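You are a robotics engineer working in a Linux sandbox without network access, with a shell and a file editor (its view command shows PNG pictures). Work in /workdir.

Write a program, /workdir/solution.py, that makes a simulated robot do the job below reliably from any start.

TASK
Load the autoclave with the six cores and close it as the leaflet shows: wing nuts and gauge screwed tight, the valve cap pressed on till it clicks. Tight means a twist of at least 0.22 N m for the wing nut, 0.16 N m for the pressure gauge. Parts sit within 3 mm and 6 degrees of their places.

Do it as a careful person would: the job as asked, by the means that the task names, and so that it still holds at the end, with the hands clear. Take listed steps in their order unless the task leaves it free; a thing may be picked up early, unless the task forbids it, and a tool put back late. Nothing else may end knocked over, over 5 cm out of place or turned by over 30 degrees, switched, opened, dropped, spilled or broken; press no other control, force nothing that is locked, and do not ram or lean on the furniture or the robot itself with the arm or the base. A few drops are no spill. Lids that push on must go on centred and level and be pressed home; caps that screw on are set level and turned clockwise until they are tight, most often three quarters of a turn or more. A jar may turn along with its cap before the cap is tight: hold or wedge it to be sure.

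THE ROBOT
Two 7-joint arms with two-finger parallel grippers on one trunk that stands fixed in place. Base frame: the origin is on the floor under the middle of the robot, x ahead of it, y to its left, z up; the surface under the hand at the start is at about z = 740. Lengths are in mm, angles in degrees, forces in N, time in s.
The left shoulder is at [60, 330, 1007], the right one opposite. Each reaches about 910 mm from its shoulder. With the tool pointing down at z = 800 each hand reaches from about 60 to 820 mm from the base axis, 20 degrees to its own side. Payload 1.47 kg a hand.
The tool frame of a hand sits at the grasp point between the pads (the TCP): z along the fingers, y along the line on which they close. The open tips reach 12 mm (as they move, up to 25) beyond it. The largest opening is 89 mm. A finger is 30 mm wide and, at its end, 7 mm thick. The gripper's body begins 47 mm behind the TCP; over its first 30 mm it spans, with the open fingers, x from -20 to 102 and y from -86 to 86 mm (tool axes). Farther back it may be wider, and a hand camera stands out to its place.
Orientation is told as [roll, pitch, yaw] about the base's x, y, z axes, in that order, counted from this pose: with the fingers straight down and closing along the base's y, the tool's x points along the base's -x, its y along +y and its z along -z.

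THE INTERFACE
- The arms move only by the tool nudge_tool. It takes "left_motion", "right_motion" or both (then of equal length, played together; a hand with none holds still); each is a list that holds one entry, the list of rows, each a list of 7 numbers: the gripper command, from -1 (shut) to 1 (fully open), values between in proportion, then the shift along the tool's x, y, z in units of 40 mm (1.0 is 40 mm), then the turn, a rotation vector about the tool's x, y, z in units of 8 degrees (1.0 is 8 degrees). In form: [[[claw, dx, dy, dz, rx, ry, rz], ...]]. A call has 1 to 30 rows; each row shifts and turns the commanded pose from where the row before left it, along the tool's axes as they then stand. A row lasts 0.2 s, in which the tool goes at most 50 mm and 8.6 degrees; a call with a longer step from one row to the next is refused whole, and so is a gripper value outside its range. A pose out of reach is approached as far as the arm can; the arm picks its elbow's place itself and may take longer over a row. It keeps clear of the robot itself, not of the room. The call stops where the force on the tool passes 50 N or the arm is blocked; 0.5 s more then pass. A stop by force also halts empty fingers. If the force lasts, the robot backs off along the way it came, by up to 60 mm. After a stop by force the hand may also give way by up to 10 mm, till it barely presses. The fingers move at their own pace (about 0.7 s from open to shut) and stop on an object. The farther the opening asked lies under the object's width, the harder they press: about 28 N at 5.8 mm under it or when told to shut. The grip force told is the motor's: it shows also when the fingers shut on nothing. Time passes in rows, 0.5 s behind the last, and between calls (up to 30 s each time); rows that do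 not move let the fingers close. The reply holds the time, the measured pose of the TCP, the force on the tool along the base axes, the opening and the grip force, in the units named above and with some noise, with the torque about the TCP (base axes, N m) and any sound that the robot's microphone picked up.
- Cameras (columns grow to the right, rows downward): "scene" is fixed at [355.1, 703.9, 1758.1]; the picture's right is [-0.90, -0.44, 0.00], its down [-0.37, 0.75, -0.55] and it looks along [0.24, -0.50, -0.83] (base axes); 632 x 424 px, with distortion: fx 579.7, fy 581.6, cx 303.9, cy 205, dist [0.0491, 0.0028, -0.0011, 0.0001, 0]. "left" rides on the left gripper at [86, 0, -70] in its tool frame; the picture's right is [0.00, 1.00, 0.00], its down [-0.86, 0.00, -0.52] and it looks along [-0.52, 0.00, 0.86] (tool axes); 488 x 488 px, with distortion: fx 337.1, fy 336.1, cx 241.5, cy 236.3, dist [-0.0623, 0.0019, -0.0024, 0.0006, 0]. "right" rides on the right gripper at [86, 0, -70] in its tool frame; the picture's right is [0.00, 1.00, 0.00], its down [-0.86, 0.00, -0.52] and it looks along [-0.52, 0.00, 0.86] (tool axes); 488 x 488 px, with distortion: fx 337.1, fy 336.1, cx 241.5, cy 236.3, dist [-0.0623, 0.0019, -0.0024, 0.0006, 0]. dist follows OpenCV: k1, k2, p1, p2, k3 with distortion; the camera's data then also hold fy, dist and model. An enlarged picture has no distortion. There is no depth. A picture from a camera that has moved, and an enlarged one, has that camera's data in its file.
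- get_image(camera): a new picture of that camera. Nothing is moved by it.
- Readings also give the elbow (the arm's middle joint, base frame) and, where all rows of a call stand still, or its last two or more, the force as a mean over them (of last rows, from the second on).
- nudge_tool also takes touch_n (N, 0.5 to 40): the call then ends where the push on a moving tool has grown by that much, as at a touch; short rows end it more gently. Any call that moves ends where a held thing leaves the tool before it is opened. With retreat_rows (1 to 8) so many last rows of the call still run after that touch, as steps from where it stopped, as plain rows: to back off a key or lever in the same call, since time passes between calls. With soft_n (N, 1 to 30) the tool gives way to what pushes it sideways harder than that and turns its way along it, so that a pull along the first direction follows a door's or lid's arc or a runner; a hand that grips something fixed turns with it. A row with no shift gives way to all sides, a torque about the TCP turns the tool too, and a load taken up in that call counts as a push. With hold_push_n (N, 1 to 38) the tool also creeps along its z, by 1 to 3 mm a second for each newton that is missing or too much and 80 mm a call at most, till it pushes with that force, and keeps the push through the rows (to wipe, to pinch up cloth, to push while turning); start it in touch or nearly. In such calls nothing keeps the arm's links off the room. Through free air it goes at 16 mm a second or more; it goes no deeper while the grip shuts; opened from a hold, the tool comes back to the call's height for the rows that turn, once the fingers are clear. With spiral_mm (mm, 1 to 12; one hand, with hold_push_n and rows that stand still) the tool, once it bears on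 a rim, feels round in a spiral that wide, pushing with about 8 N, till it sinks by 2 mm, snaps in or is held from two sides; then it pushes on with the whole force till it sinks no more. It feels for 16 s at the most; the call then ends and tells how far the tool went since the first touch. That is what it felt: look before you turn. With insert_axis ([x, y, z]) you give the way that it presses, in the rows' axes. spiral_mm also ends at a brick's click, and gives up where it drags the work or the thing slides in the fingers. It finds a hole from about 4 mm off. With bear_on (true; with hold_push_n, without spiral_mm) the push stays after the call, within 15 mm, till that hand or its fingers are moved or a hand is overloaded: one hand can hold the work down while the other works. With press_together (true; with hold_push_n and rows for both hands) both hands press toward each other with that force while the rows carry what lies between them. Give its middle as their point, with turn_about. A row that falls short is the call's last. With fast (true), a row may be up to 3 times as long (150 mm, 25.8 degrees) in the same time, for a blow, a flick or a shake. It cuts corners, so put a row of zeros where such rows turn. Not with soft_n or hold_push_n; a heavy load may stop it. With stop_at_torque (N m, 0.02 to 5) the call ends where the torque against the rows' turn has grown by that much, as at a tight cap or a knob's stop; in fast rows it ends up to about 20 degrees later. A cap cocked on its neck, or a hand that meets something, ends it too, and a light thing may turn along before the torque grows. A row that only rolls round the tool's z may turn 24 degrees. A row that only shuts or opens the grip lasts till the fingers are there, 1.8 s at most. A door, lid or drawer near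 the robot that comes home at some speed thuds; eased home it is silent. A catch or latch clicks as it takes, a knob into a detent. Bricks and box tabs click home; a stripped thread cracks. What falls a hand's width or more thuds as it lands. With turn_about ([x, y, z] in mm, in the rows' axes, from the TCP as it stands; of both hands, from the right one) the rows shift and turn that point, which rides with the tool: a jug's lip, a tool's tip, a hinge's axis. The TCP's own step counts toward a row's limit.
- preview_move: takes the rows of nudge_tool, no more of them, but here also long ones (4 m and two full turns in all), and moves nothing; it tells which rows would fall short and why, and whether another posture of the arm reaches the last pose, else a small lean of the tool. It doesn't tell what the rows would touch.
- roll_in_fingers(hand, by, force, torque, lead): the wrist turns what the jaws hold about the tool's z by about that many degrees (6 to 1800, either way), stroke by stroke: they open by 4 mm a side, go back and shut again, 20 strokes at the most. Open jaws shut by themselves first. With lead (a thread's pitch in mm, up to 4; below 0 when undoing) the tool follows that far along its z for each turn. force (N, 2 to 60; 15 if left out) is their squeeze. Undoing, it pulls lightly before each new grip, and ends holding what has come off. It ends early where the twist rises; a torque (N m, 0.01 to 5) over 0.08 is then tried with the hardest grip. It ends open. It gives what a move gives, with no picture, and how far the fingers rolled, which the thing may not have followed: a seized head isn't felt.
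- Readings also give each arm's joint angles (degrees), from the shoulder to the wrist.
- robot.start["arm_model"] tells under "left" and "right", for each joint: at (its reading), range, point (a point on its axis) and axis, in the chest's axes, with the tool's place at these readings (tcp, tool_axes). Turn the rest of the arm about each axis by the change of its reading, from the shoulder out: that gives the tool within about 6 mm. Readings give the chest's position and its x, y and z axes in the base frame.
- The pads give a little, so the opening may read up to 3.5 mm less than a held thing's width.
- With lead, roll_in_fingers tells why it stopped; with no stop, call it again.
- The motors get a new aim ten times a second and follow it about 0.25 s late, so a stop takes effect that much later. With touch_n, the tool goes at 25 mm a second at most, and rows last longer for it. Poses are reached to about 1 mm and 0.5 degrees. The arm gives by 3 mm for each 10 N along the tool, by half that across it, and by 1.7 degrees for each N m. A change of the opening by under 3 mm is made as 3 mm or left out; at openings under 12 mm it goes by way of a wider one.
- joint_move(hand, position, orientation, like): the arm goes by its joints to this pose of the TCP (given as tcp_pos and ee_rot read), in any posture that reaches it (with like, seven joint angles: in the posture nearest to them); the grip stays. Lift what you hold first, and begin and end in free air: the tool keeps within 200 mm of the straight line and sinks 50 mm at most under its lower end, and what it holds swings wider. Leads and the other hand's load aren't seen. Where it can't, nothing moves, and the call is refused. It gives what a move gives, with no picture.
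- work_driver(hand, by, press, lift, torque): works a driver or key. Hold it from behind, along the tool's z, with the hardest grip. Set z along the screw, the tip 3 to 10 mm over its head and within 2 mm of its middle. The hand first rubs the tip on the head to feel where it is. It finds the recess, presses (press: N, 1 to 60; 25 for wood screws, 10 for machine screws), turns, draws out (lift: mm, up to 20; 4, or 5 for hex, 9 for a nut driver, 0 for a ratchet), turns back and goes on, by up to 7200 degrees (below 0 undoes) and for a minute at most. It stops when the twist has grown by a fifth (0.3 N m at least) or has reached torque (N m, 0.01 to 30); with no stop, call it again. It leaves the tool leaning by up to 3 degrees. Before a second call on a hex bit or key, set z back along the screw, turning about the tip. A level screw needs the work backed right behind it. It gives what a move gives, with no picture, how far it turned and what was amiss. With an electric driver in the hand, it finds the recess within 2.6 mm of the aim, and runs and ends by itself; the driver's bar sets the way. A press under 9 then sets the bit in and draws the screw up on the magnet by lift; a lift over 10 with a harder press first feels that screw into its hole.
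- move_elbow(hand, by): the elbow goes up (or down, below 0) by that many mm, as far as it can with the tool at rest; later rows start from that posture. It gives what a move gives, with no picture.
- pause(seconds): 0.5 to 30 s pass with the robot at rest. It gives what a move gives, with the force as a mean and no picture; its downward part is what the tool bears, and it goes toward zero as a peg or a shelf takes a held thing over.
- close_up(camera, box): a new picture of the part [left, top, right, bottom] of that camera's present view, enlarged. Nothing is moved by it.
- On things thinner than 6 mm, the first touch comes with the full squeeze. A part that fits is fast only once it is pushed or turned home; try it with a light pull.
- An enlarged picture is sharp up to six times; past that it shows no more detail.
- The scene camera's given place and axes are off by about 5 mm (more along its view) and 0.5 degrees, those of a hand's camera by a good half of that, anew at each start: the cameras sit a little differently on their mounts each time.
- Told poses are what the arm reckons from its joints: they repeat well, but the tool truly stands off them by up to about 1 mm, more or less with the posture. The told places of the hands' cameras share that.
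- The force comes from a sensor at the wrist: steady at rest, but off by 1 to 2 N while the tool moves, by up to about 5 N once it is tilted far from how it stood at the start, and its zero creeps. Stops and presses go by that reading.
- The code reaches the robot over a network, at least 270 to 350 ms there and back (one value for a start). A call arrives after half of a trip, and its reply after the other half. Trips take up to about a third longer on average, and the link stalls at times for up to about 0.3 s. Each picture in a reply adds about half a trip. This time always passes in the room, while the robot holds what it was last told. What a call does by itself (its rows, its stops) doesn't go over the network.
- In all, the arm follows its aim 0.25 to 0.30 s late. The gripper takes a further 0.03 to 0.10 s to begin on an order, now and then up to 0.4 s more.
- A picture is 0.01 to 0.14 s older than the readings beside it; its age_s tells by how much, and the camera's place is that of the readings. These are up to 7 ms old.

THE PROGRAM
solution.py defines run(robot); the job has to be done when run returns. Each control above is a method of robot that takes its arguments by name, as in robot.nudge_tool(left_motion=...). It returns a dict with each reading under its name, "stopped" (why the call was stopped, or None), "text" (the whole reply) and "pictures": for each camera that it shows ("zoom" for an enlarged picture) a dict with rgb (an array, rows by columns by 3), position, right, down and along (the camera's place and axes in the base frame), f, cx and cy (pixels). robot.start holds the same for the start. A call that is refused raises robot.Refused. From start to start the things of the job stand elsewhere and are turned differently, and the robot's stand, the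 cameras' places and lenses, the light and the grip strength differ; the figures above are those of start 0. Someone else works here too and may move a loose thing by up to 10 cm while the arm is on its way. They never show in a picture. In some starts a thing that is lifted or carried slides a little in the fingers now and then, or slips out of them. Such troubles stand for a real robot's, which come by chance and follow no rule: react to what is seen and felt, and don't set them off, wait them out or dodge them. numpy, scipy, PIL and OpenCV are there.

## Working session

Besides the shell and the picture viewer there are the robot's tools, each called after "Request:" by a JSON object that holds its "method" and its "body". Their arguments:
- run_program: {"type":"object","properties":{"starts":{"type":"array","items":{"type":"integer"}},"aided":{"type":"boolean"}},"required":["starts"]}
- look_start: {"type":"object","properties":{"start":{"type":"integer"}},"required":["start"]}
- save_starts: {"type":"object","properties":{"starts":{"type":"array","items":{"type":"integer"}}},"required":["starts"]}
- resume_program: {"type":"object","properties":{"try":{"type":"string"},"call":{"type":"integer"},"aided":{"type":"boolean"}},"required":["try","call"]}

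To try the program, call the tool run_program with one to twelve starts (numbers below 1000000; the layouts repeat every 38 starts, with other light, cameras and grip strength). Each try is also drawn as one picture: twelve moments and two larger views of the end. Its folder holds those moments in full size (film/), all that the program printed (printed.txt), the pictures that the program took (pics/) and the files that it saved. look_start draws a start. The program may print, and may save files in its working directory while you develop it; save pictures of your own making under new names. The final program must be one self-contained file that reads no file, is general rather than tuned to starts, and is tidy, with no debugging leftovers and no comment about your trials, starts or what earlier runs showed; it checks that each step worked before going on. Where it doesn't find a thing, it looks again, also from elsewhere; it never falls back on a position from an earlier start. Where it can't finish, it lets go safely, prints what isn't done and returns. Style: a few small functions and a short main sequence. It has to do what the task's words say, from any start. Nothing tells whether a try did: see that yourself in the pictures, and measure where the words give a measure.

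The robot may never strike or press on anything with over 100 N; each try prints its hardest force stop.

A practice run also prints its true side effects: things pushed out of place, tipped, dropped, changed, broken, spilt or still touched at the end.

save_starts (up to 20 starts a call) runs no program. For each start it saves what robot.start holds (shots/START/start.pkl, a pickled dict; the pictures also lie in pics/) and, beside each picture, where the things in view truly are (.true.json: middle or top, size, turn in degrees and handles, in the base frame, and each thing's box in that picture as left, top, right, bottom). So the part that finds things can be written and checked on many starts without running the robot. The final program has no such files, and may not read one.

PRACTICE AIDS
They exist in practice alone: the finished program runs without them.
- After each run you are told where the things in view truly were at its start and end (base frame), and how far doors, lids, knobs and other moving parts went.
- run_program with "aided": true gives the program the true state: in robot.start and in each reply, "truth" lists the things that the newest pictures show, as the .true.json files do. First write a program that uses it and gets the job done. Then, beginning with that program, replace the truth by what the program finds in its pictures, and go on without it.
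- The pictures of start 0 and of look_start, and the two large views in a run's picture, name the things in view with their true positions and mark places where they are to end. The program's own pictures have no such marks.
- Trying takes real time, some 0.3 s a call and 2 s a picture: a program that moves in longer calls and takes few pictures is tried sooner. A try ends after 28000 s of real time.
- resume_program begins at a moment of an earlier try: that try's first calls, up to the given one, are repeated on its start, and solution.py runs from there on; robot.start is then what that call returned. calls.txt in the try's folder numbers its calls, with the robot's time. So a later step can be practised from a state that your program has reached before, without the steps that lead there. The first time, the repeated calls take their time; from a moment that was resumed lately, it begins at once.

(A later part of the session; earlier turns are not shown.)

```bash
cd /workdir && wc -l src/*.py && cat src/h_handle.py
```

```text
    76 src/a_head.py
   148 src/b_arm.py
    88 src/c_view.py
   148 src/d_fit.py
   125 src/e_parts.py
   127 src/f_room.py
   156 src/g_find.py
   302 src/h_handle.py
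   218 src/i_steps.py
    21 src/x1.py
    19 src/x2.py
    19 src/x3.py
    21 src/x4.py
    23 src/x5.py
    10 src/x6.py
    32 src/x7.py
    59 src/x_base.py
    39 src/x_dev.py
    45 src/x_exp.py
    13 src/y1.py
    14 src/y10.py
    46 src/y11.py
    18 src/y12.py
    14 src/y13.py
     7 src/y14.py
    11 src/y2.py
    20 src/y3.py
    40 src/y4.py
    51 src/y5.py
    51 src/y6.py
     9 src/y7.py
    13 src/y8.py
     5 src/y9.py
  1988 total


# ---------------------------------------------------------------- planning

def squared(kind, frame):
    """A part's pose made exactly upright if it nearly is, or with its x axis level if it lies and that makes no odds."""
    roll = wrap(heading(frame[2]) + 90, 180)
    if slant(frame) < 5:
        return pose(frame[:3, 3]) @ spin(heading(frame[:3, 0]))
    if slant(frame) > 45 and (kind.round or abs(roll) < 9):
        return frame @ spin(roll)
    return frame


def strain(arm, tools, usable):
    """How awkward the usable poses are for the arm; infinite for the rest, and out of reach or by the parked arm."""
    ease, usable = np.full(len(tools), -99.0), usable & (tools[:, 2, 2] < -0.38)
    for back in (0, 200):
        usable &= np.linalg.norm(tools[:, :2, 3] - back * tools[:, :2, 2] - arm.home[:2, 3] * [1, -1], axis=1) > 270
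    if usable.any():
        ease[usable] = arm.solve(tools[usable])[1]
    return np.where(ease < -24, np.inf, np.maximum(0, 15 - ease) / 20) + 2 * (1 + tools[:, 2, 2])


def lifted(tools, by):
    return tools + np.multiply.outer(by, pose(UP) - np.eye(4))


def grasps(bench, kind, frame, tight, wide):
    """For each arm and way to hold the part, the best pose to take it from: cost, arm, grip and tool pose."""
    found = []
    for grip in kind.grips:
        parts = np.tile(squared(kind, frame) @ kind.turns, (len(grip.tools), 1, 1))
        tools, hand = parts @ np.repeat(grip.tools, len(kind.turns), axis=0), hand_points(grip.width, grip.width + 12)
        sunk = np.where(tight > TABLE, tight, TABLE - 3) if grip.shallow else tight
        tools = lifted(tools, np.maximum(0, 1.5 - gaps(sunk, tools, hand)))
        bite = grip.bite(np.linalg.inv(parts) @ raised(tools, 2.5 * grip.shallow))
        cost = 1.5 * (1 - bite) + 0.5 * (gaps(wide, tools, hand) < 1) + bench.doubt * bench.dice.random(len(tools))
        for arm in bench.arms:
            total = cost + np.maximum(*(strain(arm, lifted(tools, by), bite > grip.least) for by in (0, 110)))
            total = total.reshape(len(grip.tools), -1)
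            best = total.argmin(1) + len(kind.turns) * np.arange(len(total))
            found += [(total.flat[i], arm, grip, tools[i], parts[i]) for i in best if np.isfinite(total.flat[i])]
    return sorted(found, key=lambda entry: entry[0])


def landing(reliefs, arm, grip, held, seats, drop):
    """The cost of the best seat for a part so held, that seat, and how far above it the hand may have to let go."""
    tools, hand = seats @ inverse(held), hand_points(grip.width + 4)
    rise, worst = (np.maximum(-3, 1 - gaps(relief, tools, hand)) for relief in reliefs)
    hover = np.clip(TABLE + 160 - seats[:, 2, 3], 30, 110)
    cost = np.maximum(*(strain(arm, lifted(tools, by), rise < drop) for by in (rise, hover)))
    cost += (rise + 3) / 5 + np.minimum(worst - rise, 15) / 25
    return cost.min(), seats[cost.argmin()], rise[cost.argmin()]


def free_spots(bench, kind, frame, shoulder):
    """Bare places on the bench from which the arm with this shoulder takes a part with ease."""
    room = bench.room((kind.shape, frame))
    spots = block(range(300, 800, 15), range(-500, 500, 15), [TABLE])
    clear = under(room, spots) - kind.shape.radius
    cost = (np.abs(np.linalg.norm((spots - shoulder)[:, :2], axis=1) - 480) + np.linalg.norm(spots - frame[:3, 3], axis=1) / 3
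            - 4 * np.minimum(clear, 55) + 60 * bench.doubt * bench.dice.random(len(spots)))
    chosen = []
    for spot in spots[np.argsort(cost)][clear[np.argsort(cost)] > 15]:
        if len(chosen) < 6 and all(np.linalg.norm(spot - other) > 90 for other in chosen):
            chosen.append(spot)
    return chosen


def set_down(kind, spot, yaws, tips):
    """Poses on the bench at this spot, tipped about the part's x axis by so many degrees."""
    tipped = [pose(axes=turn([tip, 0, 0])) for tip in tips]
    return np.array([pose(spot) @ spin(yaw) @ raised(frame, -apply(frame, kind.shape.corners)[:, 2].min())
                     for yaw in yaws for frame in tipped])


def plan(bench, kind, frame, seats):
    """Arm, grip, tool pose, the part's pose and its goals: the seats if one grasp serves, else a place on the bench.

    There the part is stood up if that can be done; a wing nut rights itself from a lean. None if no hand can take it.
    """
    reliefs = [bench.relief(margin, without=(kind.shape, frame)) for margin in (2, 5)]
    options = grasps(bench, kind, frame, *reliefs)
    shoulder = bench.nearest(seats[0, :3, 3] * [1, (-1) ** (bench.relays // 2), 1]).shoulder
    spots = free_spots(bench, kind, frame, shoulder)
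    limit = 4 + kind.drop / 5 + bench.relays if bench.doubt < 0.8 or bench.relays else 0
    leans = (0, -27, 27) if kind is NUT else [0]
    tiers = [(seats, kind.drop * (1 + 0.1 * min(3, bench.relays)), limit)]
    tiers += [(set_down(kind, spot, range(0, 360, 30), leans), 3, 4 + bench.relays) for spot in spots]
    for spot in spots * int(slant(frame) > 45):
        yaws = heading(spot - shoulder) + np.array([-130, -90, -50])
        tiers.append((np.vstack([goal @ kind.turns for goal in set_down(kind, spot, yaws, [90])]), 6, 4))
    for goals, drop, limit in tiers + [(goals, drop, np.inf) for goals, drop, _ in tiers]:
        best = limit, None
        for cost, arm, grip, tool, part in options:
            if cost < best[0] and not (grip.shallow and goals is seats):
                cost += landing(reliefs, arm, grip, inverse(tool) @ part, goals, drop)[0]
                best = min(best, (cost, (arm, grip, tool, part, goals)), key=lambda entry: entry[0])
        if best[1]:
            log("plan", kind.name, best[1][0].name, "cost", round(best[0], 2), "of", len(options), "direct" if goals is seats else "relay " + desc(goals[0]), "tool", desc(best[1][2]), "in part", desc(inverse(best[1][3]) @ best[1][2]))  #D
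            return best[1]
    return None


# ---------------------------------------------------------------- handling

SEARCH = [np.zeros(3), *polar(1.3, [0, 180, 60, 240, 120, 300]), *polar(2.6, [30, 210, 90, 270, 150, 330])]


def line_up(arm, tool, tries=2):
    """Brings the hand right over the pose by its readings, from which the aim drifts off."""
    for _ in range(tries):
        log("    off", arm.pose[:3, 3] - tool[:3, 3])  #D
        arm.aim = arm.pose
        arm.move(raised(tool, max(0, arm.pose[2, 3] - tool[2, 3])))
        if apart(arm.pose, tool) < 0.5:
            break
    log("    off end", arm.pose[:3, 3] - tool[:3, 3])  #D


def lower(arm, tool, step=10):
    """Takes the hand straight down to the pose or to a touch; returns how far short it stayed."""
    line_up(arm, tool)
    if arm.pose[2, 3] - tool[2, 3] <= 8 or step <= 2 or not arm.move(raised(tool, 8), step=step, touch_n=5):
        arm.move(tool, step=2, touch_n=5, rest=1)
    log("    miss", arm.pose[:3, 3] - tool[:3, 3])  #D
    return arm.pose[2, 3] - tool[2, 3]


def steer(arm, tool):
    """Edges the hand closely over the pose; the arm sticks and slips round its aim."""
    for _ in range(8):
        log("    steer", arm.pose[:3, 3] - tool[:3, 3])  #D
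        if apart(arm.pose, tool) < 0.35:
            break
        arm.move(pose(0.6 * (tool - arm.pose)[:3, 3]) @ arm.aim, rest=1)


def let_go(arm, room=5):
    """Eases off if the hand bears on something, opens the jaws a little and takes the hand up."""
    if arm.stopped or arm.pose[2, 3] - arm.aim[2, 3] > 1:
        arm.move(raised(arm.aim, arm.pose[2, 3] - arm.aim[2, 3] + 0.5))
    arm.grip(max(arm.opening, arm.width + room))
    arm.move(raised(arm.aim, 20), step=5)
    arm.move(*arm.drawn_in([raised(arm.aim, 50)]))


def tips_over(bench, tools, usable):
    """Takes a shut hand to just above the easiest of the usable poses; returns the arm and that pose."""
    costs = np.array([strain(arm, tools, usable) + 0.3 * (arm is not bench.working) for arm in bench.arms])
    if not np.isfinite(costs.min()):
        raise Trouble("no hand gets there")
    side, index = np.unravel_index(costs.argmin(), costs.shape)
    bench.arms[side].opening = 0
    glide(bench, bench.arms[side], tools[index])
    return bench.arms[side], tools[index]


def coax(bench, frame, goal):
    """Slides a core that rides on the rim of its ring into the ring, under the shut finger tips."""
    way, outward = polar(7, heading((goal - frame)[:3, 3])), heading(goal[:3, 3] - bench.pot[:3, 3])
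    tools = np.array([pose(goal[:3, 3] + polar(1.5, outward, 26), pointing(outward + yaw, tilt)) @ pose([0, 0, -tip_reach(0)])
                      for yaw, tilt in ((180, 9), (0, -9))])
    arm, tool = tips_over(bench, pose(-0.4 * way) @ tools, gaps(bench.relief(1), tools, hand_points(0)) > -2)
    for _ in range(3):
        if 1 < lower(arm, raised(tool, -3), step=2) < 10:
            arm.move(pose(way) @ arm.aim, step=0.4, hold_push_n=5, insert_axis=(-arm.aim[2, :3]).tolist())
            show(arm, "  coaxed")  #D
        arm.move(raised(arm.aim, 8), step=4)
    arm.move(raised(arm.aim, 70), step=10)


def drag(bench, kind, frame):
    """Draws a part toward open bench under the shut finger tips, which press on its bulk."""
    top, hand = apply(frame, max(kind.shape.solids, key=lambda solid: ConvexHull(solid).volume).mean(0)), hand_points(0)
    top[2] = under(heights([(kind.shape, frame)]), top)
    relief, room = bench.relief(3, without=(kind.shape, frame)), bench.room((kind.shape, frame))
    tools = np.array([pose(top, pointing(yaw, tilt)) @ pose([shift, 0, -tip_reach(0)]) for yaw in range(0, 360, 20)
                      for tilt, shift in ((-45, -15), (-25, -15), (0, -9), (0, 0), (0, 9), (25, 15), (45, 15), (60, 15))])
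    options = []
    for way, arm in product(polar(60, range(0, 360, 20)), bench.arms):
        free = np.all([gaps(relief, pose(share * way) @ tools, hand) > -2 for share in (0, 0.3, 0.6, 1)], axis=0)
        space = np.minimum(under(room, top + np.outer([0.25, 0.6, 1, 1.5], way)), 90)
        free &= space.min() > 6 and top[0] + 2 * way[0] > min(top[0], bench.pot[0, 3] - 190)
        cost = strain(arm, tools, free) + strain(arm, pose(way) @ tools, free) + np.linalg.norm(top + way - arm.shoulder) / 100
        cost += 2 * bench.doubt * bench.dice.random() - space.sum() / 40
        options.append((cost.min(), arm, tools[cost.argmin()], way))
    cost, arm, tool, way = min(options, key=lambda option: option[0])
    log("drag", kind.name, round(cost, 2), arm.name, desc(tool), way)  #D
    if np.isfinite(cost):
        arm.opening = 0
        glide(bench, arm, tool)
        if lower(arm, raised(tool, -6)) < 9:
            show(arm, "  on it")  #D
            arm.move(pose(way) @ arm.aim, step=4, hold_push_n=5, insert_axis=(-arm.aim[2, :3]).tolist())
            show(arm, "  dragged")  #D


def take(bench, kind, frame, seats):
    """Grips the part; returns the arm, the grip, the part's pose in the hand and where it can go."""
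    for _ in range(3):
        choice = plan(bench, kind, frame, seats)
        if choice is None:
            drag(bench, kind, frame)
            raise Trouble(f"the {kind.name} lies where no hand can take it")
        arm, grip, tool, part, goals = choice
        arm.opening = grip.width + 12
        glide(bench, arm, tool)
        arm.move(rest=1)
        view = snap(arm, middle(kind, frame), kind.shape.radius + 20, bench.things())
        seen, share = fit([view], kind.shape, frame, (2, 2, 0.3, 0.5, 0.5, 3))
        log("  hover", desc(seen), round(share, 2))  #D
        drawn(view, (kind.shape, seen), name="hover_" + kind.name)  #D
        if share < 0.3:
            raise Trouble(f"the {kind.name} has moved")
        shift, frame = pose(middle(kind, seen) - middle(kind, frame)), seen
        if np.linalg.norm(shift[:3, 3]) < 2.5:
            break
    short = lower(arm, shift @ tool)
    if short > 3 + grip.shallow:
        show(arm, "  down")  #D
        raise Trouble(f"something is in the way of the {kind.name}")
    if short > 0.6 and not arm.stopped:
        arm.move(raised(arm.aim, -short), touch_n=5)
    arm.grip(0)
    show(arm, "  shut")  #D
    if abs(arm.width - grip.width) > 4:
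        raise Trouble(f"the jaws have missed the {kind.name}")
    bench.spent.append((None, middle(kind, frame)))
    bench.ground = bench.cleared(kind.shape, frame)
    return arm, grip, inverse(arm.pose) @ shift @ part, goals


def in_hand(bench, arm, kind, held):
    """Sees how the part now lies in the hand and, if the pot is in view, where exactly that stands."""
    arm.move(rest=1)
    start = arm.pose @ held
    view = snap(arm, middle(kind, start), kind.shape.radius + 15)
    firm, slid = (max((fit([view], kind.shape, start @ spin(by), spread, reach, arm.pose[:3, :3])
                       for by in ([0] if kind.round else (0, -5, 5, -12, 12))), key=lambda entry: entry[1])
                  for spread, reach in (((1.5, 1, 0.03, 2, 0.1, 6), 3), ((1.5, 1, 3, 2, 6, 6), 6)))
    frame, share = slid if slid[1] > firm[1] + 0.1 else firm
    if kind.round:
        frame = frame @ spin(-heading((inverse(start) @ frame)[:3, 0]))
    log("    firm", desc(inverse(arm.pose) @ firm[0]), round(firm[1], 2), "slid", desc(inverse(arm.pose) @ slid[0]), round(slid[1], 2))  #D
    log("  in hand", desc(held), "->", desc(inverse(arm.pose) @ frame), round(share, 2))  #D
    drawn(view, (kind.shape, frame), name="hand_" + kind.name)  #D
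    if share < 0.3 or arm.width < 3:
        raise Trouble(f"the {kind.name} is not in the hand as it should be")
    if apart(frame, bench.pot) < 100:
        refit_pot(bench, arm, (kind.shape, frame))
    return inverse(arm.pose) @ frame


def deliver(bench, arm, kind, grip, held, goals, drop, slack):
    """Lifts the part and sets it down on the best of the goals, trying round it where it sticks. Returns that goal."""
    if arm.move(raised(arm.aim, 25), step=10):
        raise Trouble(f"the {kind.name} did not come up")
    reliefs, seats = [bench.relief(margin) for margin in (2, 5)], inverse(bench.pot) @ goals
    for _ in range(3):
        _, goal, rise = landing(reliefs, arm, grip, held, bench.pot @ seats, drop + 20)
        glide(bench, arm, goal @ inverse(held), apply(held, kind.shape.corners))
        seat, before, held = inverse(bench.pot) @ goal, held, in_hand(bench, arm, kind, held)
        if np.abs(apply(held, kind.shape.corners) - apply(before, kind.shape.corners)).max() < 3:
            break
    for offset in SEARCH[:3 if kind is CORE else None]:
        goal = bench.pot @ seat
        tool = pose(offset) @ goal @ inverse(held)
        if rise < 3 or lower(arm, raised(tool, rise), step=5) < 2:
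            lower(arm, raised(tool, -3), step=2)
        gap = arm.pose[2, 3] - tool[2, 3]
        show(arm, f"  set: rise {rise:.1f} gap {gap:.1f} part {desc(arm.pose @ held)} goal {desc(goal)}")  #D
        if abs(arm.width - grip.width) > 4:
            raise Trouble(f"the {kind.name} has left the hand")
        if gap < max(1.3 * rise + 1, slack):
            if min(rise, gap) > 3:
                arm.move(raised(arm.aim, 0.8), rest=1)
                steer(arm, raised(tool, gap + 1))
            return goal
        arm.move(raised(arm.aim, 5))
        held = in_hand(bench, arm, kind, held)
    raise Trouble(f"the {kind.name} does not go down")


def carry(bench, kind, frame, seats):
    """Takes the part to a seat, or to a better place on the bench; returns where. In trouble it puts it back."""
    arm, grip, held, goals = take(bench, kind, frame, seats)
    source = arm.pose
    for hand in bench.arms:
        hand.heard = ""
    try:
        goal = deliver(bench, arm, kind, grip, held, goals, *((kind.drop, kind.slack) if goals is seats else (3, 4)))
    except Trouble:
        arm.move(rest=3)
        if arm.width > 3:
            glide(bench, arm, source, apply(held, kind.shape.corners))
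            lower(arm, source, step=2)
        raise
    let_go(arm, 5 if goals is seats else 12)
    bench.relays += goals is not seats
    return goal, goals is seats
```

```bash
cd /workdir && cat src/i_steps.py && cat src/y9.py src/x_dev.py
```

```text
# ---------------------------------------------------------------- fastening

Thread = namedtuple("Thread", "pitch home tips thickness opening torque")
THREADS = {NUT: Thread(1.25, 19, 16, 4, 48, 0.4), GAUGE: Thread(1.5, 40, 40, 22, 64, 0.34)}


def overhead(bench, point):
    """The arm that reaches the point from the most nearly upright, and its pose there at the end of a stroke."""
    options = []
    for arm, lean in product(bench.arms, (0, 1.5, 3, 5, 8)):
        bearing = heading(point - arm.shoulder)
        end = pose(point, turn(polar(lean, bearing - 90)) @ pointing(bearing + 90)) @ pose([0, 0, -tip_reach(4)])
        ease = np.interp(arm.solve(raised(end, 22))[1][0], [-99, -20, 15], [-79, 0, 3])
        options.append((ease - 2 * lean + (arm is bench.working), arm, end))
    return max(options, key=lambda option: option[0])[1:]


def tighten(arm, limit, torque):
    """Creeps round by up to so many degrees; tells whether the twist, read at rest, got this high."""
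    while limit > 0:
        before = arm.aim
        if arm.move(before @ spin(25), twist=1, stop_at_torque=max(0.05, torque - max(0, arm.torque[2]))):
            show(arm, "    creep")  #D
            for _ in range(4):
                arm.move(arm.aim @ spin(1), rest=2)
                log("    twist", round(torque, 2), arm.torque, arm.width)  #D
                if arm.torque[2] >= torque:
                    return True
        limit -= max(4, wrap(heading(before[:3, 1]) - heading(arm.aim[:3, 1])))
        log("    crept", round(limit), arm.torque, arm.width)  #D
    return False


def screw(bench, kind, seat, tight):
    """Turns a part by its flat faces, half a turn at a time, until it is nearly home or tight. Its seat follows."""
    thread = THREADS[kind]
    arm, end = overhead(bench, apply(bench.pot @ seat, [0, 0, thread.tips]))
    left, arm.opening = wrap(heading((bench.pot @ seat)[:3, 0]) - heading(end[:3, 1]), 180) + 90, thread.opening
    glide(bench, arm, end @ spin(-left))
    if lower(arm, end @ spin(-left)) > 3:
        raise Trouble(f"the hand does not get down to the {kind.name}")
    rubs = False
    for _ in range(24):
        start, zero = arm.aim, arm.torque[2]
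        arm.grip(0)
        if abs(arm.width - thread.thickness) > 2.5:
            raise Trouble(f"the jaws have missed the {kind.name}")
        free = min(left, (seat[2, 3] - thread.home) / thread.pitch * 360 - 60)
        if free > 5 and not rubs:
            rubs = arm.move(start @ spin(free / 2), start @ spin(free), twist=12, stop_at_torque=0.12)
            done = not tight and (rubs or free < left)
        else:
            done = not tight or tighten(arm, left - 10, zero + thread.torque)
        stroke = wrap(heading(start[:3, 1]) - heading(arm.aim[:3, 1]) - 90) + 90
        sunk = min(thread.pitch * stroke / 360, seat[2, 3] - thread.home)
        seat[:], left, arm.opening = raised(seat, -sunk) @ spin(-stroke), left - stroke, thread.opening
        show(arm, f"  stroke {stroke:.0f} z {seat[2, 3]:.2f}")  #D
        if done:
            log("  screwed", kind.name, tight, desc(seat), "to go", round((seat[2, 3] - thread.home) / thread.pitch * 360))  #D
            arm.move(arm.aim, raised(arm.aim, kind.shape.corners[:, 2].max() - thread.tips + 12), step=6)
            return
        end, back = raised(end, -sunk), 180 * (left < 40)
        arm.move(arm.aim, *[end @ spin(-left - back * share) for share in (0, 0.5, 1)], twist=23.5)
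        left += back
    raise Trouble(f"the {kind.name} does not get tight")


def press(bench, kind, seat):
    """Presses the cap home with the shut finger tips, which keep clear of the gauge."""
    frame, heard = bench.pot @ seat, "".join(arm.heard for arm in bench.arms)
    outward = heading(frame[:3, 3] - bench.pot[:3, 3])
    top = apply(frame, [0, 0, 23 + tip_reach(0)]) + polar(7, outward)
    tools = np.array([pose(top, pointing(outward + yaw)) for yaw in (0, 180)])
    arm, tool = tips_over(bench, tools, np.ones(2, bool))
    arm.heard = heard
    if not 0.5 < lower(arm, tool) < 7:
        raise Trouble(f"the {kind.name} is not felt on the valve")
    zero = arm.force[2]
    for _ in range(14):
        arm.move(raised(arm.aim, -2), step=1, rest=2)
        show(arm, "  press")  #D
        clicked = "snap" in arm.heard or "click" in arm.heard
        if arm.force[2] - zero > (15 if clicked else 36):
            break
    arm.move(raised(arm.aim, 60), step=10)
    if not clicked:
        raise Trouble(f"the {kind.name} has not clicked")


# ---------------------------------------------------------------- the steps

def check(bench, kind, seat, least):
    """Looks at a seat from two sides; returns the pose of the part on it, or None. Both are in the pot's axes."""
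    views, radius = [], kind.shape.radius + (55 if kind is CORE else 15)
    for leans in ((16, 26, 8), (-14, -7, 0)):
        goal = bench.pot @ seat
        views.append(watch(bench, bench.working, middle(kind, goal), 230, radius, (180, 130, 230, 100, 260), leans=leans))
        refit_pot(bench, bench.working, (kind.shape, goal))
        views[-1].rebase(bench.pot)
    frame, share = best_fit(views, kind, list(seat @ np.array(standing(180) if kind in THREADS else standing())), 0.9)
    log("  check", kind.name, desc(frame), "seat", desc(seat), round(share, 2))  #D
    for view in views: drawn(view, (kind.shape, frame), name=f"check{views.index(view)}_" + kind.name)  #D
    empty = fit(views, RING, seat, (1, 1, 0.1, 0.1, 0.1, 0.1), 2)[1] - 0.25 if kind is CORE else 0
    log("    empty", empty)  #D
    if share < (max(0.45, empty) if kind is CORE else least) or frame[2, 3] < seat[2, 3] - 3:
        return None
    if kind is CORE:
        refit_tray(bench, views, frame)
    return frame


def refit_tray(bench, views, core):
    """Follows the tray that was put in last, which a core may have nudged."""
    shape, seat = [entry for entry in bench.fitted if entry[0] is not CORE.shape][-1]
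    for view in views:
        view.blockers = [entry for entry in view.blockers if entry[0] is not shape] + [(CORE.shape, core)]
    frame, share = fit(views, shape, seat, (1, 1, 0.03, 0.05, 0.05, 2), 2)
    log("  tray", desc(seat), "->", desc(frame), round(share, 2), "core in tray", apply(inverse(frame), core[:3, 3]))  #D
    if share > 0.4:
        seat[:] = frame


def sits(frame, seats):
    """Whether a part in this pose is in its place."""
    askew = np.abs(wrap(heading(frame[:3, 0]) - heading(seats[:, :3, 0].T))).min()
    return apart(frame, seats[0]) < 2.8 and frame[2, 3] - seats[0, 2, 3] < 3 and slant(frame) < 5.5 and askew < 4


def persist(step, bench, kind, *details):
    """Repeats a step that runs into trouble, each time a little differently."""
    bench.doubt, bench.relays, bench.near = 0, 0, None
    while True:
        try:
            return step(bench, kind, *details)
        except (Trouble, bench.robot.Refused) as trouble:
            log("TROUBLE", trouble)  #D
            bench.doubt, bench.near = bench.doubt + 0.3, bench.working.pose[:3, 3]
            let_go(bench.working)
            if bench.doubt > 1.3: raise Lost(trouble)  #D
            if bench.doubt > 3:
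                raise Lost(trouble) from None


def install(bench, kind, seats, base=np.eye(4)):
    """Fetches a part and sets it on one of the seats on the base. That and the pose returned are in the pot's axes."""
    if EMPTY and not bench.doubt and sum(s is kind.shape for s, _ in bench.fitted) in (0, 1, 3): log("EMPTY", check(bench, kind, base @ seats[0], 0.6) is None)  #D
    frame = check(bench, kind, base @ seats[0], 0.58) if bench.doubt else None
    for _ in range(7):
        placed, goals = True, base @ seats
        if frame is not None and sits(frame, goals):
            seat = pose([*frame[:2, 3], goals[0, 2, 3]]) @ spin(heading(frame[:3, 0]))
            bench.fitted.append((kind.shape, seat))
            keep(bench)  #D
            return seat
        if frame is not None and kind is CORE and slant(frame) < 25:
            coax(bench, bench.pot @ frame, bench.pot @ goals[0])
        else:
            frame = find(bench, kind, bench.near) if frame is None else bench.pot @ frame
            goal, placed = carry(bench, kind, frame, bench.pot @ goals)
            bench.near = middle(kind, goal)
        frame = check(bench, kind, goals[0], 0.5) if placed else None
    raise Trouble(f"the {kind.name} does not go into its place")


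def load_tray(bench, kind, seat, level):
    """Puts a tray into the pot and a core into each of its rings. Returns the tray's pose."""
    tray = persist(install, bench, kind, seat @ kind.turns)
    for ring in RINGS:
        persist(install, bench, CORE, pose(ring + level * UP) @ ANY_TURN, tray)
    return tray


def load_cores(bench):
    carrier = load_tray(bench, CARRIER, pose(-80 * UP), 4)
    load_tray(bench, SHELF, pose([*carrier[:2, 3], -46]), 3)


def cover_pot(bench):
    persist(install, bench, SEAL, ANY_TURN)
    persist(install, bench, LID, pose(8 * UP) @ spin(-90) @ LID.turns)
    for stud in STUDS:
        persist(install, bench, WASHER, pose(stud + 14 * UP) @ ANY_TURN)


def fasten_nuts(bench):
    """Runs each nut down, and only then tightens them crosswise, so that the lid stays level."""
    nuts = []
    for stud in STUDS:
        nuts.append(persist(install, bench, NUT, pose(stud + 26.5 * UP) @ ANY_TURN))
        persist(screw, bench, NUT, nuts[-1], False)
    for nut in nuts[::2] + nuts[1::2]:
        persist(screw, bench, NUT, nut, True)


def fit_gauge(bench):
    persist(screw, bench, GAUGE, persist(install, bench, GAUGE, pose(44.5 * UP) @ ANY_TURN), True)


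def fit_cap(bench):
    persist(press, bench, CAP, persist(install, bench, CAP, pose(polar(36, -90, 20.5)) @ ANY_TURN))


def run(robot):
    bench = Bench(robot)
    steps = {"finding the pot": find_pot, "loading the cores": load_cores, "seal, lid and washers": cover_pot,
             "wing nuts": fasten_nuts, "gauge": fit_gauge, "valve cap": fit_cap}
    try:
        for name, step in list(steps.items()):
            step(bench)
            del steps[name]
    except (Lost, robot.Refused) as reason:
        log("LOST", reason)  #D
        print(f"Not done: {'; '.join(steps)} ({reason}).")
    else:
        print("The autoclave is loaded and closed.")
    bench.working.park()


whole=run
def run(robot):
    whole(Counted(robot))


import pickle,os,glob,json,time
EMPTY=False;LOG=open('log.txt','w');SHOT=[0];ROB=[None]
np.set_printoptions(precision=2,suppress=True,linewidth=200)
def log(*a): print(f'{ROB[0].n if ROB[0] else 0:4d}',*[round(x,2) if isinstance(x,float) else x for x in a],file=LOG,flush=True)
def desc(T):
    return f"[{T[0,3]:.1f} {T[1,3]:.1f} {T[2,3]:.1f} sl{slant(T):.1f}@{heading(T[:3,2]):.0f} hx{heading(T[:3,0]):.1f}]"
def show(a,t=''):
    log(t,a.name,desc(a.pose),'err',a.pose[:3,3]-a.aim[:3,3],'w',a.width,'F',a.force,'T',a.torque,*[l[:300].replace("the force on the tool changed by as much as was asked; the commanded pose now lies on the row's line, as far along as the tool got",'TOUCH') for l in a.text.split('\n') if not l.startswith(('left_','right_','chest','left joints','right joints','stops so far'))])
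class Counted:
    """counts calls, keeps the last reply"""
    def __init__(s,robot):
        s.r=robot;s.n=0;s.start=dict(robot.start);s.Refused=robot.Refused;s.last=robot.start;ROB[0]=s
        if 'arm_model' not in s.start: s.start['arm_model']=pickle.load(open('/workdir/shots/0/start.pkl','rb'))['arm_model']
    def __getattr__(s,k):
        def f(**kw):
            s.n+=1;r=getattr(s.r,k)(**kw);s.last=r
            for l in r['text'].split('\n'):
                if any(w in l for w in ('sound','heard','thud','click','crack','left the','slip')): log('   !!',l[:200])
            return r
        return f
def drawn(v,*sf,name=None):
    im=v.rgb.astype(np.uint8).copy()
    for s,f in sf:
        for u in v.project(apply(f,s.outline(v,f)[0])): cv2.circle(im,tuple(np.round(u*16).astype(int).tolist()),12,(0,255,0),-1,cv2.LINE_AA,4)
    n=f'{ROB[0].n:04d}_{name}'.replace(' ','');cv2.putText(im,n,(5,22),0,.7,(255,255,0),2)
    cv2.imwrite(n+'.jpg',im[...,::-1])
def truths(robot,*names):
    for t in robot.last.get('truth',[]):
        if not names or any(n in t['name'] for n in names): log('   truth',t['name'],t['centre'],t['yaw'],t['tilt'],t['foot_top_z'])
def keep(bench,name='bench'):
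    """state for resumed experiments"""
    pickle.dump(dict(pot=bench.pot,fitted=[([k.name for k in KINDS if k.shape is s][0],f) for s,f in bench.fitted],ground=bench.ground.astype(np.uint16),bulky=bench.bulky,top=bench.top,working=bench.working.name,
        arms=[(a.mount,a.tint,a.opening,a.aim) for a in bench.arms]),open(f'{name}{ROB[0].n}.pkl','wb'))
def restore(bench,path):
    D=pickle.load(open(path,'rb'));bench.pot=D['pot'];bench.fitted=[({k.name:k for k in KINDS}[n].shape,f) for n,f in D['fitted']]
    bench.ground=D['ground'].astype(np.float32);bench.bulky=D['bulky'];bench.top=D.get('top',bench.top);bench.working=[a for a in bench.arms if a.name==D['working']][0]
    for a,x in zip(bench.arms,D['arms']): a.mount,a.tint,a.opening,a.aim=x
```

```bash
cd /workdir && cat src/a_head.py src/b_arm.py src/c_view.py
```

```text
"""Loads the bench autoclave and closes it, in the order of its leaflet."""
from collections import namedtuple
from itertools import product

import cv2
import numpy as np
from scipy.spatial import ConvexHull
from scipy.spatial.transform import Rotation

UP = np.array([0.0, 0.0, 1.0])
TABLE = 740.0


class Trouble(Exception):
    """A step went wrong in a way that another attempt may mend."""


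class Lost(Exception):
    """The job can't be finished."""


# ---------------------------------------------------------------- poses (4 x 4 matrices, mm and degrees)

def turn(vector):
    return Rotation.from_rotvec(np.asarray(vector, float), degrees=True).as_matrix()


def pose(at=(0, 0, 0), axes=np.eye(3)):
    matrix = np.eye(4)
    matrix[:3, :3], matrix[:3, 3] = axes, at
    return matrix


def spin(degrees):
    return pose(axes=turn([0, 0, degrees]))


def raised(frame, by):
    return pose([0, 0, by]) @ frame


def inverse(frame):
    return pose(-frame[:3, :3].T @ frame[:3, 3], frame[:3, :3].T)


def apply(frame, points):
    return np.asarray(points, float) @ frame[:3, :3].T + frame[:3, 3]


def heading(vector):
    return np.degrees(np.arctan2(vector[1], vector[0]))


def polar(radius, degrees, z=0.0):
    angle = np.radians(degrees)
    return np.stack(np.broadcast_arrays(radius * np.cos(angle), radius * np.sin(angle), z), -1)


def wrap(degrees, period=360):
    return (degrees + period / 2) % period - period / 2


def slant(frame):
    """Angle between the frame's z axis and the upright."""
    return np.degrees(np.arccos(np.clip(frame[2, 2], -1, 1)))


def apart(a, b):
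    """Distance in plan between two frames."""
    return np.linalg.norm(a[:2, 3] - b[:2, 3])


def pointing(yaw, tilt=0.0):
    """Tool axes with the fingers down; a positive tilt lifts the camera's side."""
    return turn([0, 0, yaw]) @ turn([0, tilt, 0]) @ np.diag([-1.0, 1.0, -1.0])


# ---------------------------------------------------------------- arms

def tip_reach(width):
    """How far the finger tips stand beyond the TCP at this opening."""
    return np.sqrt(55 ** 2 - ((width - 17) / 2) ** 2) - 30.4


class Arm:
    def __init__(self, robot, name):
        self.robot, self.name = robot, name
        self.model = {key: np.array(value, float) for key, value in robot.start["arm_model"][name].items()}
        self.chest = np.array(robot.start["chest position"])
        self.shoulder = self.chest + self.model["point"][0]
        self.side = np.sign(self.shoulder[1])
        self.home = pose([330, 480 * self.side, 1020], pointing(180 + 30 * self.side))
        self.opening, self.mount, self.tint, self.heard = 89.0, np.eye(4), None, ""
        self.read(robot.start)
        self.aim = self.pose

    def read(self, reply):
        angles = Rotation.from_euler("xyz", reply[self.name + "_ee_rot"], degrees=True)
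        self.pose = pose(reply[self.name + "_tcp_pos"], angles.as_matrix() @ pointing(0))
        self.width = reply[self.name + "_gripper_width"]
        self.force = np.array(reply.get(self.name + "_mean force", reply[self.name + "_force"]))
        self.torque = np.array(reply[self.name + "_torque"])
        self.joints = np.array(reply[self.name + "_joint angles"])
        self.stopped, self.text = reply["stopped"], reply["text"]
        self.heard += " ".join(line for line in self.text.splitlines() if line.startswith("heard"))

    def forward(self, joints):
        """Joint axes, joint places, tool axes and TCP for a batch of postures."""
        m, count = self.model, len(joints)
        rot, shift, axes, points = np.tile(np.eye(3), (count, 1, 1)), np.tile(self.chest, (count, 1)), [], []
        for j in range(7):
            axes.append(rot @ m["axis"][j])
            points.append(rot @ m["point"][j] + shift)
            rot = rot @ turn(np.outer(joints[:, j] - m["at"][j], m["axis"][j]))
            shift = points[-1] - rot @ m["point"][j]
        return np.stack(axes, 1), np.stack(points, 1), rot @ m["tool_axes"].T, rot @ m["tcp"] + shift

    def solve(self, frames, seed=None):
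        """Elbow-up postures for a batch of tool poses, and how comfortable they are (below 0: out of reach)."""
        frames = np.reshape(frames, (-1, 4, 4))
        side, (low, high) = np.sign(self.model["axis"][0, 2]), self.model["range"].T
        bearing = heading((frames[:, :3, 3] - 200 * frames[:, :3, 2] - self.shoulder).T)
        yaw = heading(frames[:, :3, 1].T) - 90
        joints = np.tile([0.0, 20, 0, 100, 0, 60, 0], (len(frames), 1))
        joints[:, 0], joints[:, 6] = side * bearing, side * wrap(180 - yaw + bearing)
        if seed is not None:
            joints[:] = seed
        weight = np.array([1, 1, 0.15, 1, 1, 1, 1.0])
        for _ in range(30):
            axes, points, rot, tcp = self.forward(joints)
            miss = np.hstack([frames[:, :3, 3] - tcp,
                              300 * Rotation.from_matrix(frames[:, :3, :3] @ rot.transpose(0, 2, 1)).as_rotvec()])
            jac = np.concatenate([np.cross(axes, tcp[:, None] - points), 300 * axes], 2) * weight[:, None]
            step = jac @ np.linalg.solve(jac.transpose(0, 2, 1) @ jac + 60 * np.eye(6), miss[..., None])
            step = np.degrees(step[..., 0]) * weight
            joints = np.clip(joints + step / np.maximum(1, np.abs(step).max(1, keepdims=True) / 20), low, high)
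        ease = np.column_stack([np.minimum(joints - low, high - joints) - [15, 10, 15, 5, 30, 10, 25],
                                60 - np.abs(joints[:, 2]), 4 * (joints[:, 3] - 39), np.maximum(-15, 100 - np.abs(joints[:, 4])),
                                2 * (joints[:, 5] - 22)]).min(1)
        return joints, np.where(np.linalg.norm(miss, axis=1) < 1.5, ease, -99)

    def drawn_in(self, frames, bend=42):
        """The poses, each drawn toward the shoulder until the elbow reads this much; at 23 the arm is straight."""
        frames = np.array(frames)
        for _ in range(25):
            far = self.solve(frames)[0][:, 3] < bend
            if not far.any():
                break
            frames[far, :2, 3] += 0.007 * (self.shoulder[:2] - frames[far, :2, 3])
        return frames

    def travel(self, frame):
        """A free move by the joints, high over everything; tells whether there was a way."""
        if self.aim[2, 3] < 990:
            self.move(raised(self.aim, 15), *self.drawn_in([raised(self.aim, 1010 - self.aim[2, 3])]))
        angles = Rotation.from_matrix(frame[:3, :3] @ pointing(0)).as_euler("xyz", degrees=True)
        try:
            self.read(self.robot.joint_move(hand=self.name, position=frame[:3, 3].tolist(), orientation=angles.tolist(),
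                                            like=self.solve(frame)[0][0].tolist()))
        except self.robot.Refused as refusal:  #D
            log("refused", desc(frame), self.joints, refusal)  #D
            return False  #D
        except self.robot.Refused:
            return False
        self.aim = self.pose if self.stopped else frame
        return not self.stopped

    def park(self):
        """Takes the hand out to its own side. While there is no free way, it edges the joints toward that posture."""
        for _ in range(10):
            if self.travel(self.home):
                break
            way = self.solve(self.home)[0][0] - self.joints
            _, _, axes, places = self.forward(self.joints + np.outer(np.linspace(0, 35, 8)[1:], way / max(35, *np.abs(way))))
            self.move(*map(pose, np.maximum(places, [250, -900, 1010]), axes))
            log("STAGE", self.joints, desc(self.pose), self.stopped, 'out of reach' in self.text)  #D

    def unwind(self):
        """Brings the arm back to an elbow-up posture, if it has left that."""
        if abs(self.joints[2]) > 50:
            before = self.joints  #D
            self.read(self.robot.move_elbow(hand=self.name, by=200))
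            log("ELBOW", before, self.joints, self.pose[:3, 3] - self.aim[:3, 3], self.stopped)  #D
            self.aim = self.pose
        if self.joints[3] < 23 or np.abs(self.joints - self.solve(self.pose)[0][0]).max() > 75:
            log("UNWIND", self.joints, self.solve(self.pose))  #D
            self.park()

    def arc(self, goal):
        """Poses from here to the goal round the shoulder, such that the wrist never winds past its stop."""
        ends = []
        for frame in (self.aim, goal):
            offset = frame[:3, 3] - self.shoulder
            yaw = heading(frame[:3, 1]) - 90
            lean = Rotation.from_matrix(pointing(yaw).T @ frame[:3, :3]).as_rotvec(degrees=True)
            wrist = (yaw - heading(offset - 200 * frame[:3, 2])) % 360
            ends.append([np.hypot(*offset[:2]), heading(offset), offset[2], heading(offset - 200 * frame[:3, 2]) + wrist, *lean])
        change = np.subtract(ends[1], ends[0])
        count = max(np.linalg.norm(goal[:3, 3] - self.aim[:3, 3]) / 30, np.linalg.norm(change[3:]) / 7.5)
        return np.array([pose(self.shoulder + polar(*row[:3]), pointing(row[3]) @ turn(row[4:]))
                         for row in np.linspace(*ends, int(count) + 2)])

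    def move(self, *frames, step=40, twist=8, rest=0, **options):
        """Straight moves through the given poses; tells whether something stopped them."""
        rows = []
        for frame in frames:
            change = Rotation.from_matrix(self.aim[:3, :3].T @ frame[:3, :3]).as_rotvec(degrees=True)
            way = self.aim[:3, :3].T @ (frame[:3, 3] - self.aim[:3, 3])
            count = max(1, int(np.ceil(max(np.linalg.norm(way) / step, np.linalg.norm(change) / twist))))
            rows += [[*(turn(-change * i / count) @ way / count / 40), *(change / count / 8)] for i in range(count)]
            self.aim = frame
        rows = [[float(x) for x in (self.opening / 44.5 - 1, *row)] for row in rows + [np.zeros(6)] * rest]
        for first in range(0, len(rows), 30):
            self.read(self.robot.nudge_tool(**{self.name + "_motion": [rows[first:first + 30]]}, **options))
            if self.stopped:
                break
        cut = bool(self.stopped) or "out of reach" in self.text and np.abs(self.pose - self.aim).max() > 4
        if cut:
            self.aim = self.pose
        return cut

    def grip(self, opening):
        self.opening = float(np.clip(opening, 0, 89))
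        self.move(rest=1)


# ---------------------------------------------------------------- pictures

CAMERA = pose([86, 0, -70], np.array([[0, 1, 0], [-0.857, 0, -0.515], [-0.515, 0, 0.857]]).T)
GREY, BRASS, RED, BARE, WOOD = range(5)


def ramp(values, low, high):
    return np.clip((values - low) / (high - low), 0, 1)


def fill(image, corners, value):
    """Paints the convex hull of the corners, which are given as row and column."""
    cv2.fillConvexPoly(image, cv2.convexHull(np.round(16 * corners[:, 1::-1]).astype(np.int32)), float(value), shift=4)


def disc(radius):
    return cv2.getStructuringElement(cv2.MORPH_ELLIPSE, (2 * int(radius) + 1,) * 2)


class View:
    """An undistorted picture from a hand's camera, with the things that may hide others in it."""

    def __init__(self, picture, arm, blockers=()):
        u, _, v = np.linalg.svd(np.column_stack([picture["right"], picture["down"], picture["along"]]))
        self.arm, self.told = arm, pose(picture["position"], u @ v)
        self.focal, self.centre = picture["f"], np.array([picture["cx"], picture["cy"]])
        self.rgb = cv2.GaussianBlur(picture["rgb"].astype(np.float32), (0, 0), 0.8)
        self.blockers = [(fingers(arm.width), arm.pose), *blockers]
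        self.colours = self.sort_colours()

    @property
    def camera(self):
        return self.told @ self.arm.mount

    def rebase(self, frame):
        """From now on the view is reckoned in the axes of this frame."""
        self.told = inverse(frame) @ self.told
        self.blockers = [(shape, inverse(frame) @ where) for shape, where in self.blockers]

    def scale(self, point):
        """Pixels to the mm at this point."""
        return self.focal / max(20, apply(inverse(self.camera), point)[2])

    def project(self, points):
        local = apply(inverse(self.camera), points)
        return self.centre + self.focal * local[..., :2] / np.maximum(local[..., 2:], 1)

    def sort_colours(self):
        """How surely each pixel is grey, brass, red, bare bench or wood. The blue bench gives the colour cast."""
        red, green, blue = np.log(self.rgb + 8).transpose(2, 0, 1)
        hues = np.dstack([red - blue, green - (red + blue) / 2])
        if self.arm.tint is None:
            self.arm.tint = np.median(hues[hues[..., 0] <= np.percentile(hues[..., 0], 50)], axis=0)
        warmth, yellow = (hues - self.arm.tint).transpose(2, 0, 1)
        bare, warm = ramp(warmth, 0.21, 0.13), ramp(warmth, 0.42, 0.56)
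        brass, red = warm * ramp(yellow, 0.045, 0.085), warm * ramp(yellow, -0.06, -0.14)
        shown = np.ones(warmth.shape, np.float32)
        for shape, frame in self.blockers:
            for solid in shape.solids:
                fill(shown, self.project(apply(frame, solid))[:, ::-1], 0)
        return np.dstack([1 - bare - warm, brass, red, bare, warm - brass - red]) * cv2.erode(shown, disc(4))[..., None]

    def plan(self, colour, corner, size, cell=1):
        """A colour as it lies on a level grid whose rows run along x from the corner."""
        steps = self.camera[:3, :3].T @ np.column_stack([[0, cell, 0], [cell, 0, 0], corner - self.camera[:3, 3]])
        lens = np.array([[self.focal, 0, self.centre[0]], [0, self.focal, self.centre[1]], [0, 0, 1]])
        return cv2.warpPerspective(self.colours[..., colour].astype(np.float32), lens @ steps, size[::-1],
                                   flags=cv2.INTER_LINEAR | cv2.WARP_INVERSE_MAP)


def snap(arm, point=None, radius=None, blockers=()):
    """A picture from the hand's camera, enlarged round a point if one is given."""
    box = [0, 0, 488, 488]
    if radius:
        x, y, depth = apply(inverse(arm.pose @ CAMERA @ arm.mount), point)
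        half = np.clip(337 * radius / depth, 41, 243)
        u, v = np.clip([241.5 + 337 * x / depth, 236.3 + 337 * y / depth], half, 487 - half)
        box = [int(edge) for edge in (u - half, v - half, u + half, v + half)]
    return View(arm.robot.close_up(camera=arm.name, box=box)["pictures"]["zoom"], arm, blockers)


def viewpoint(arm, point, distance, wrist, tilt, lean=0):
    """The tool pose that centres the point in the camera, leaning away from the shoulder by so many degrees."""
    bearing = heading(point - arm.shoulder)
    axes = turn(polar(lean, bearing - 90)) @ pointing(bearing + wrist, tilt)
    return pose(point - axes @ apply(CAMERA, [0, 0, distance]), axes)
```

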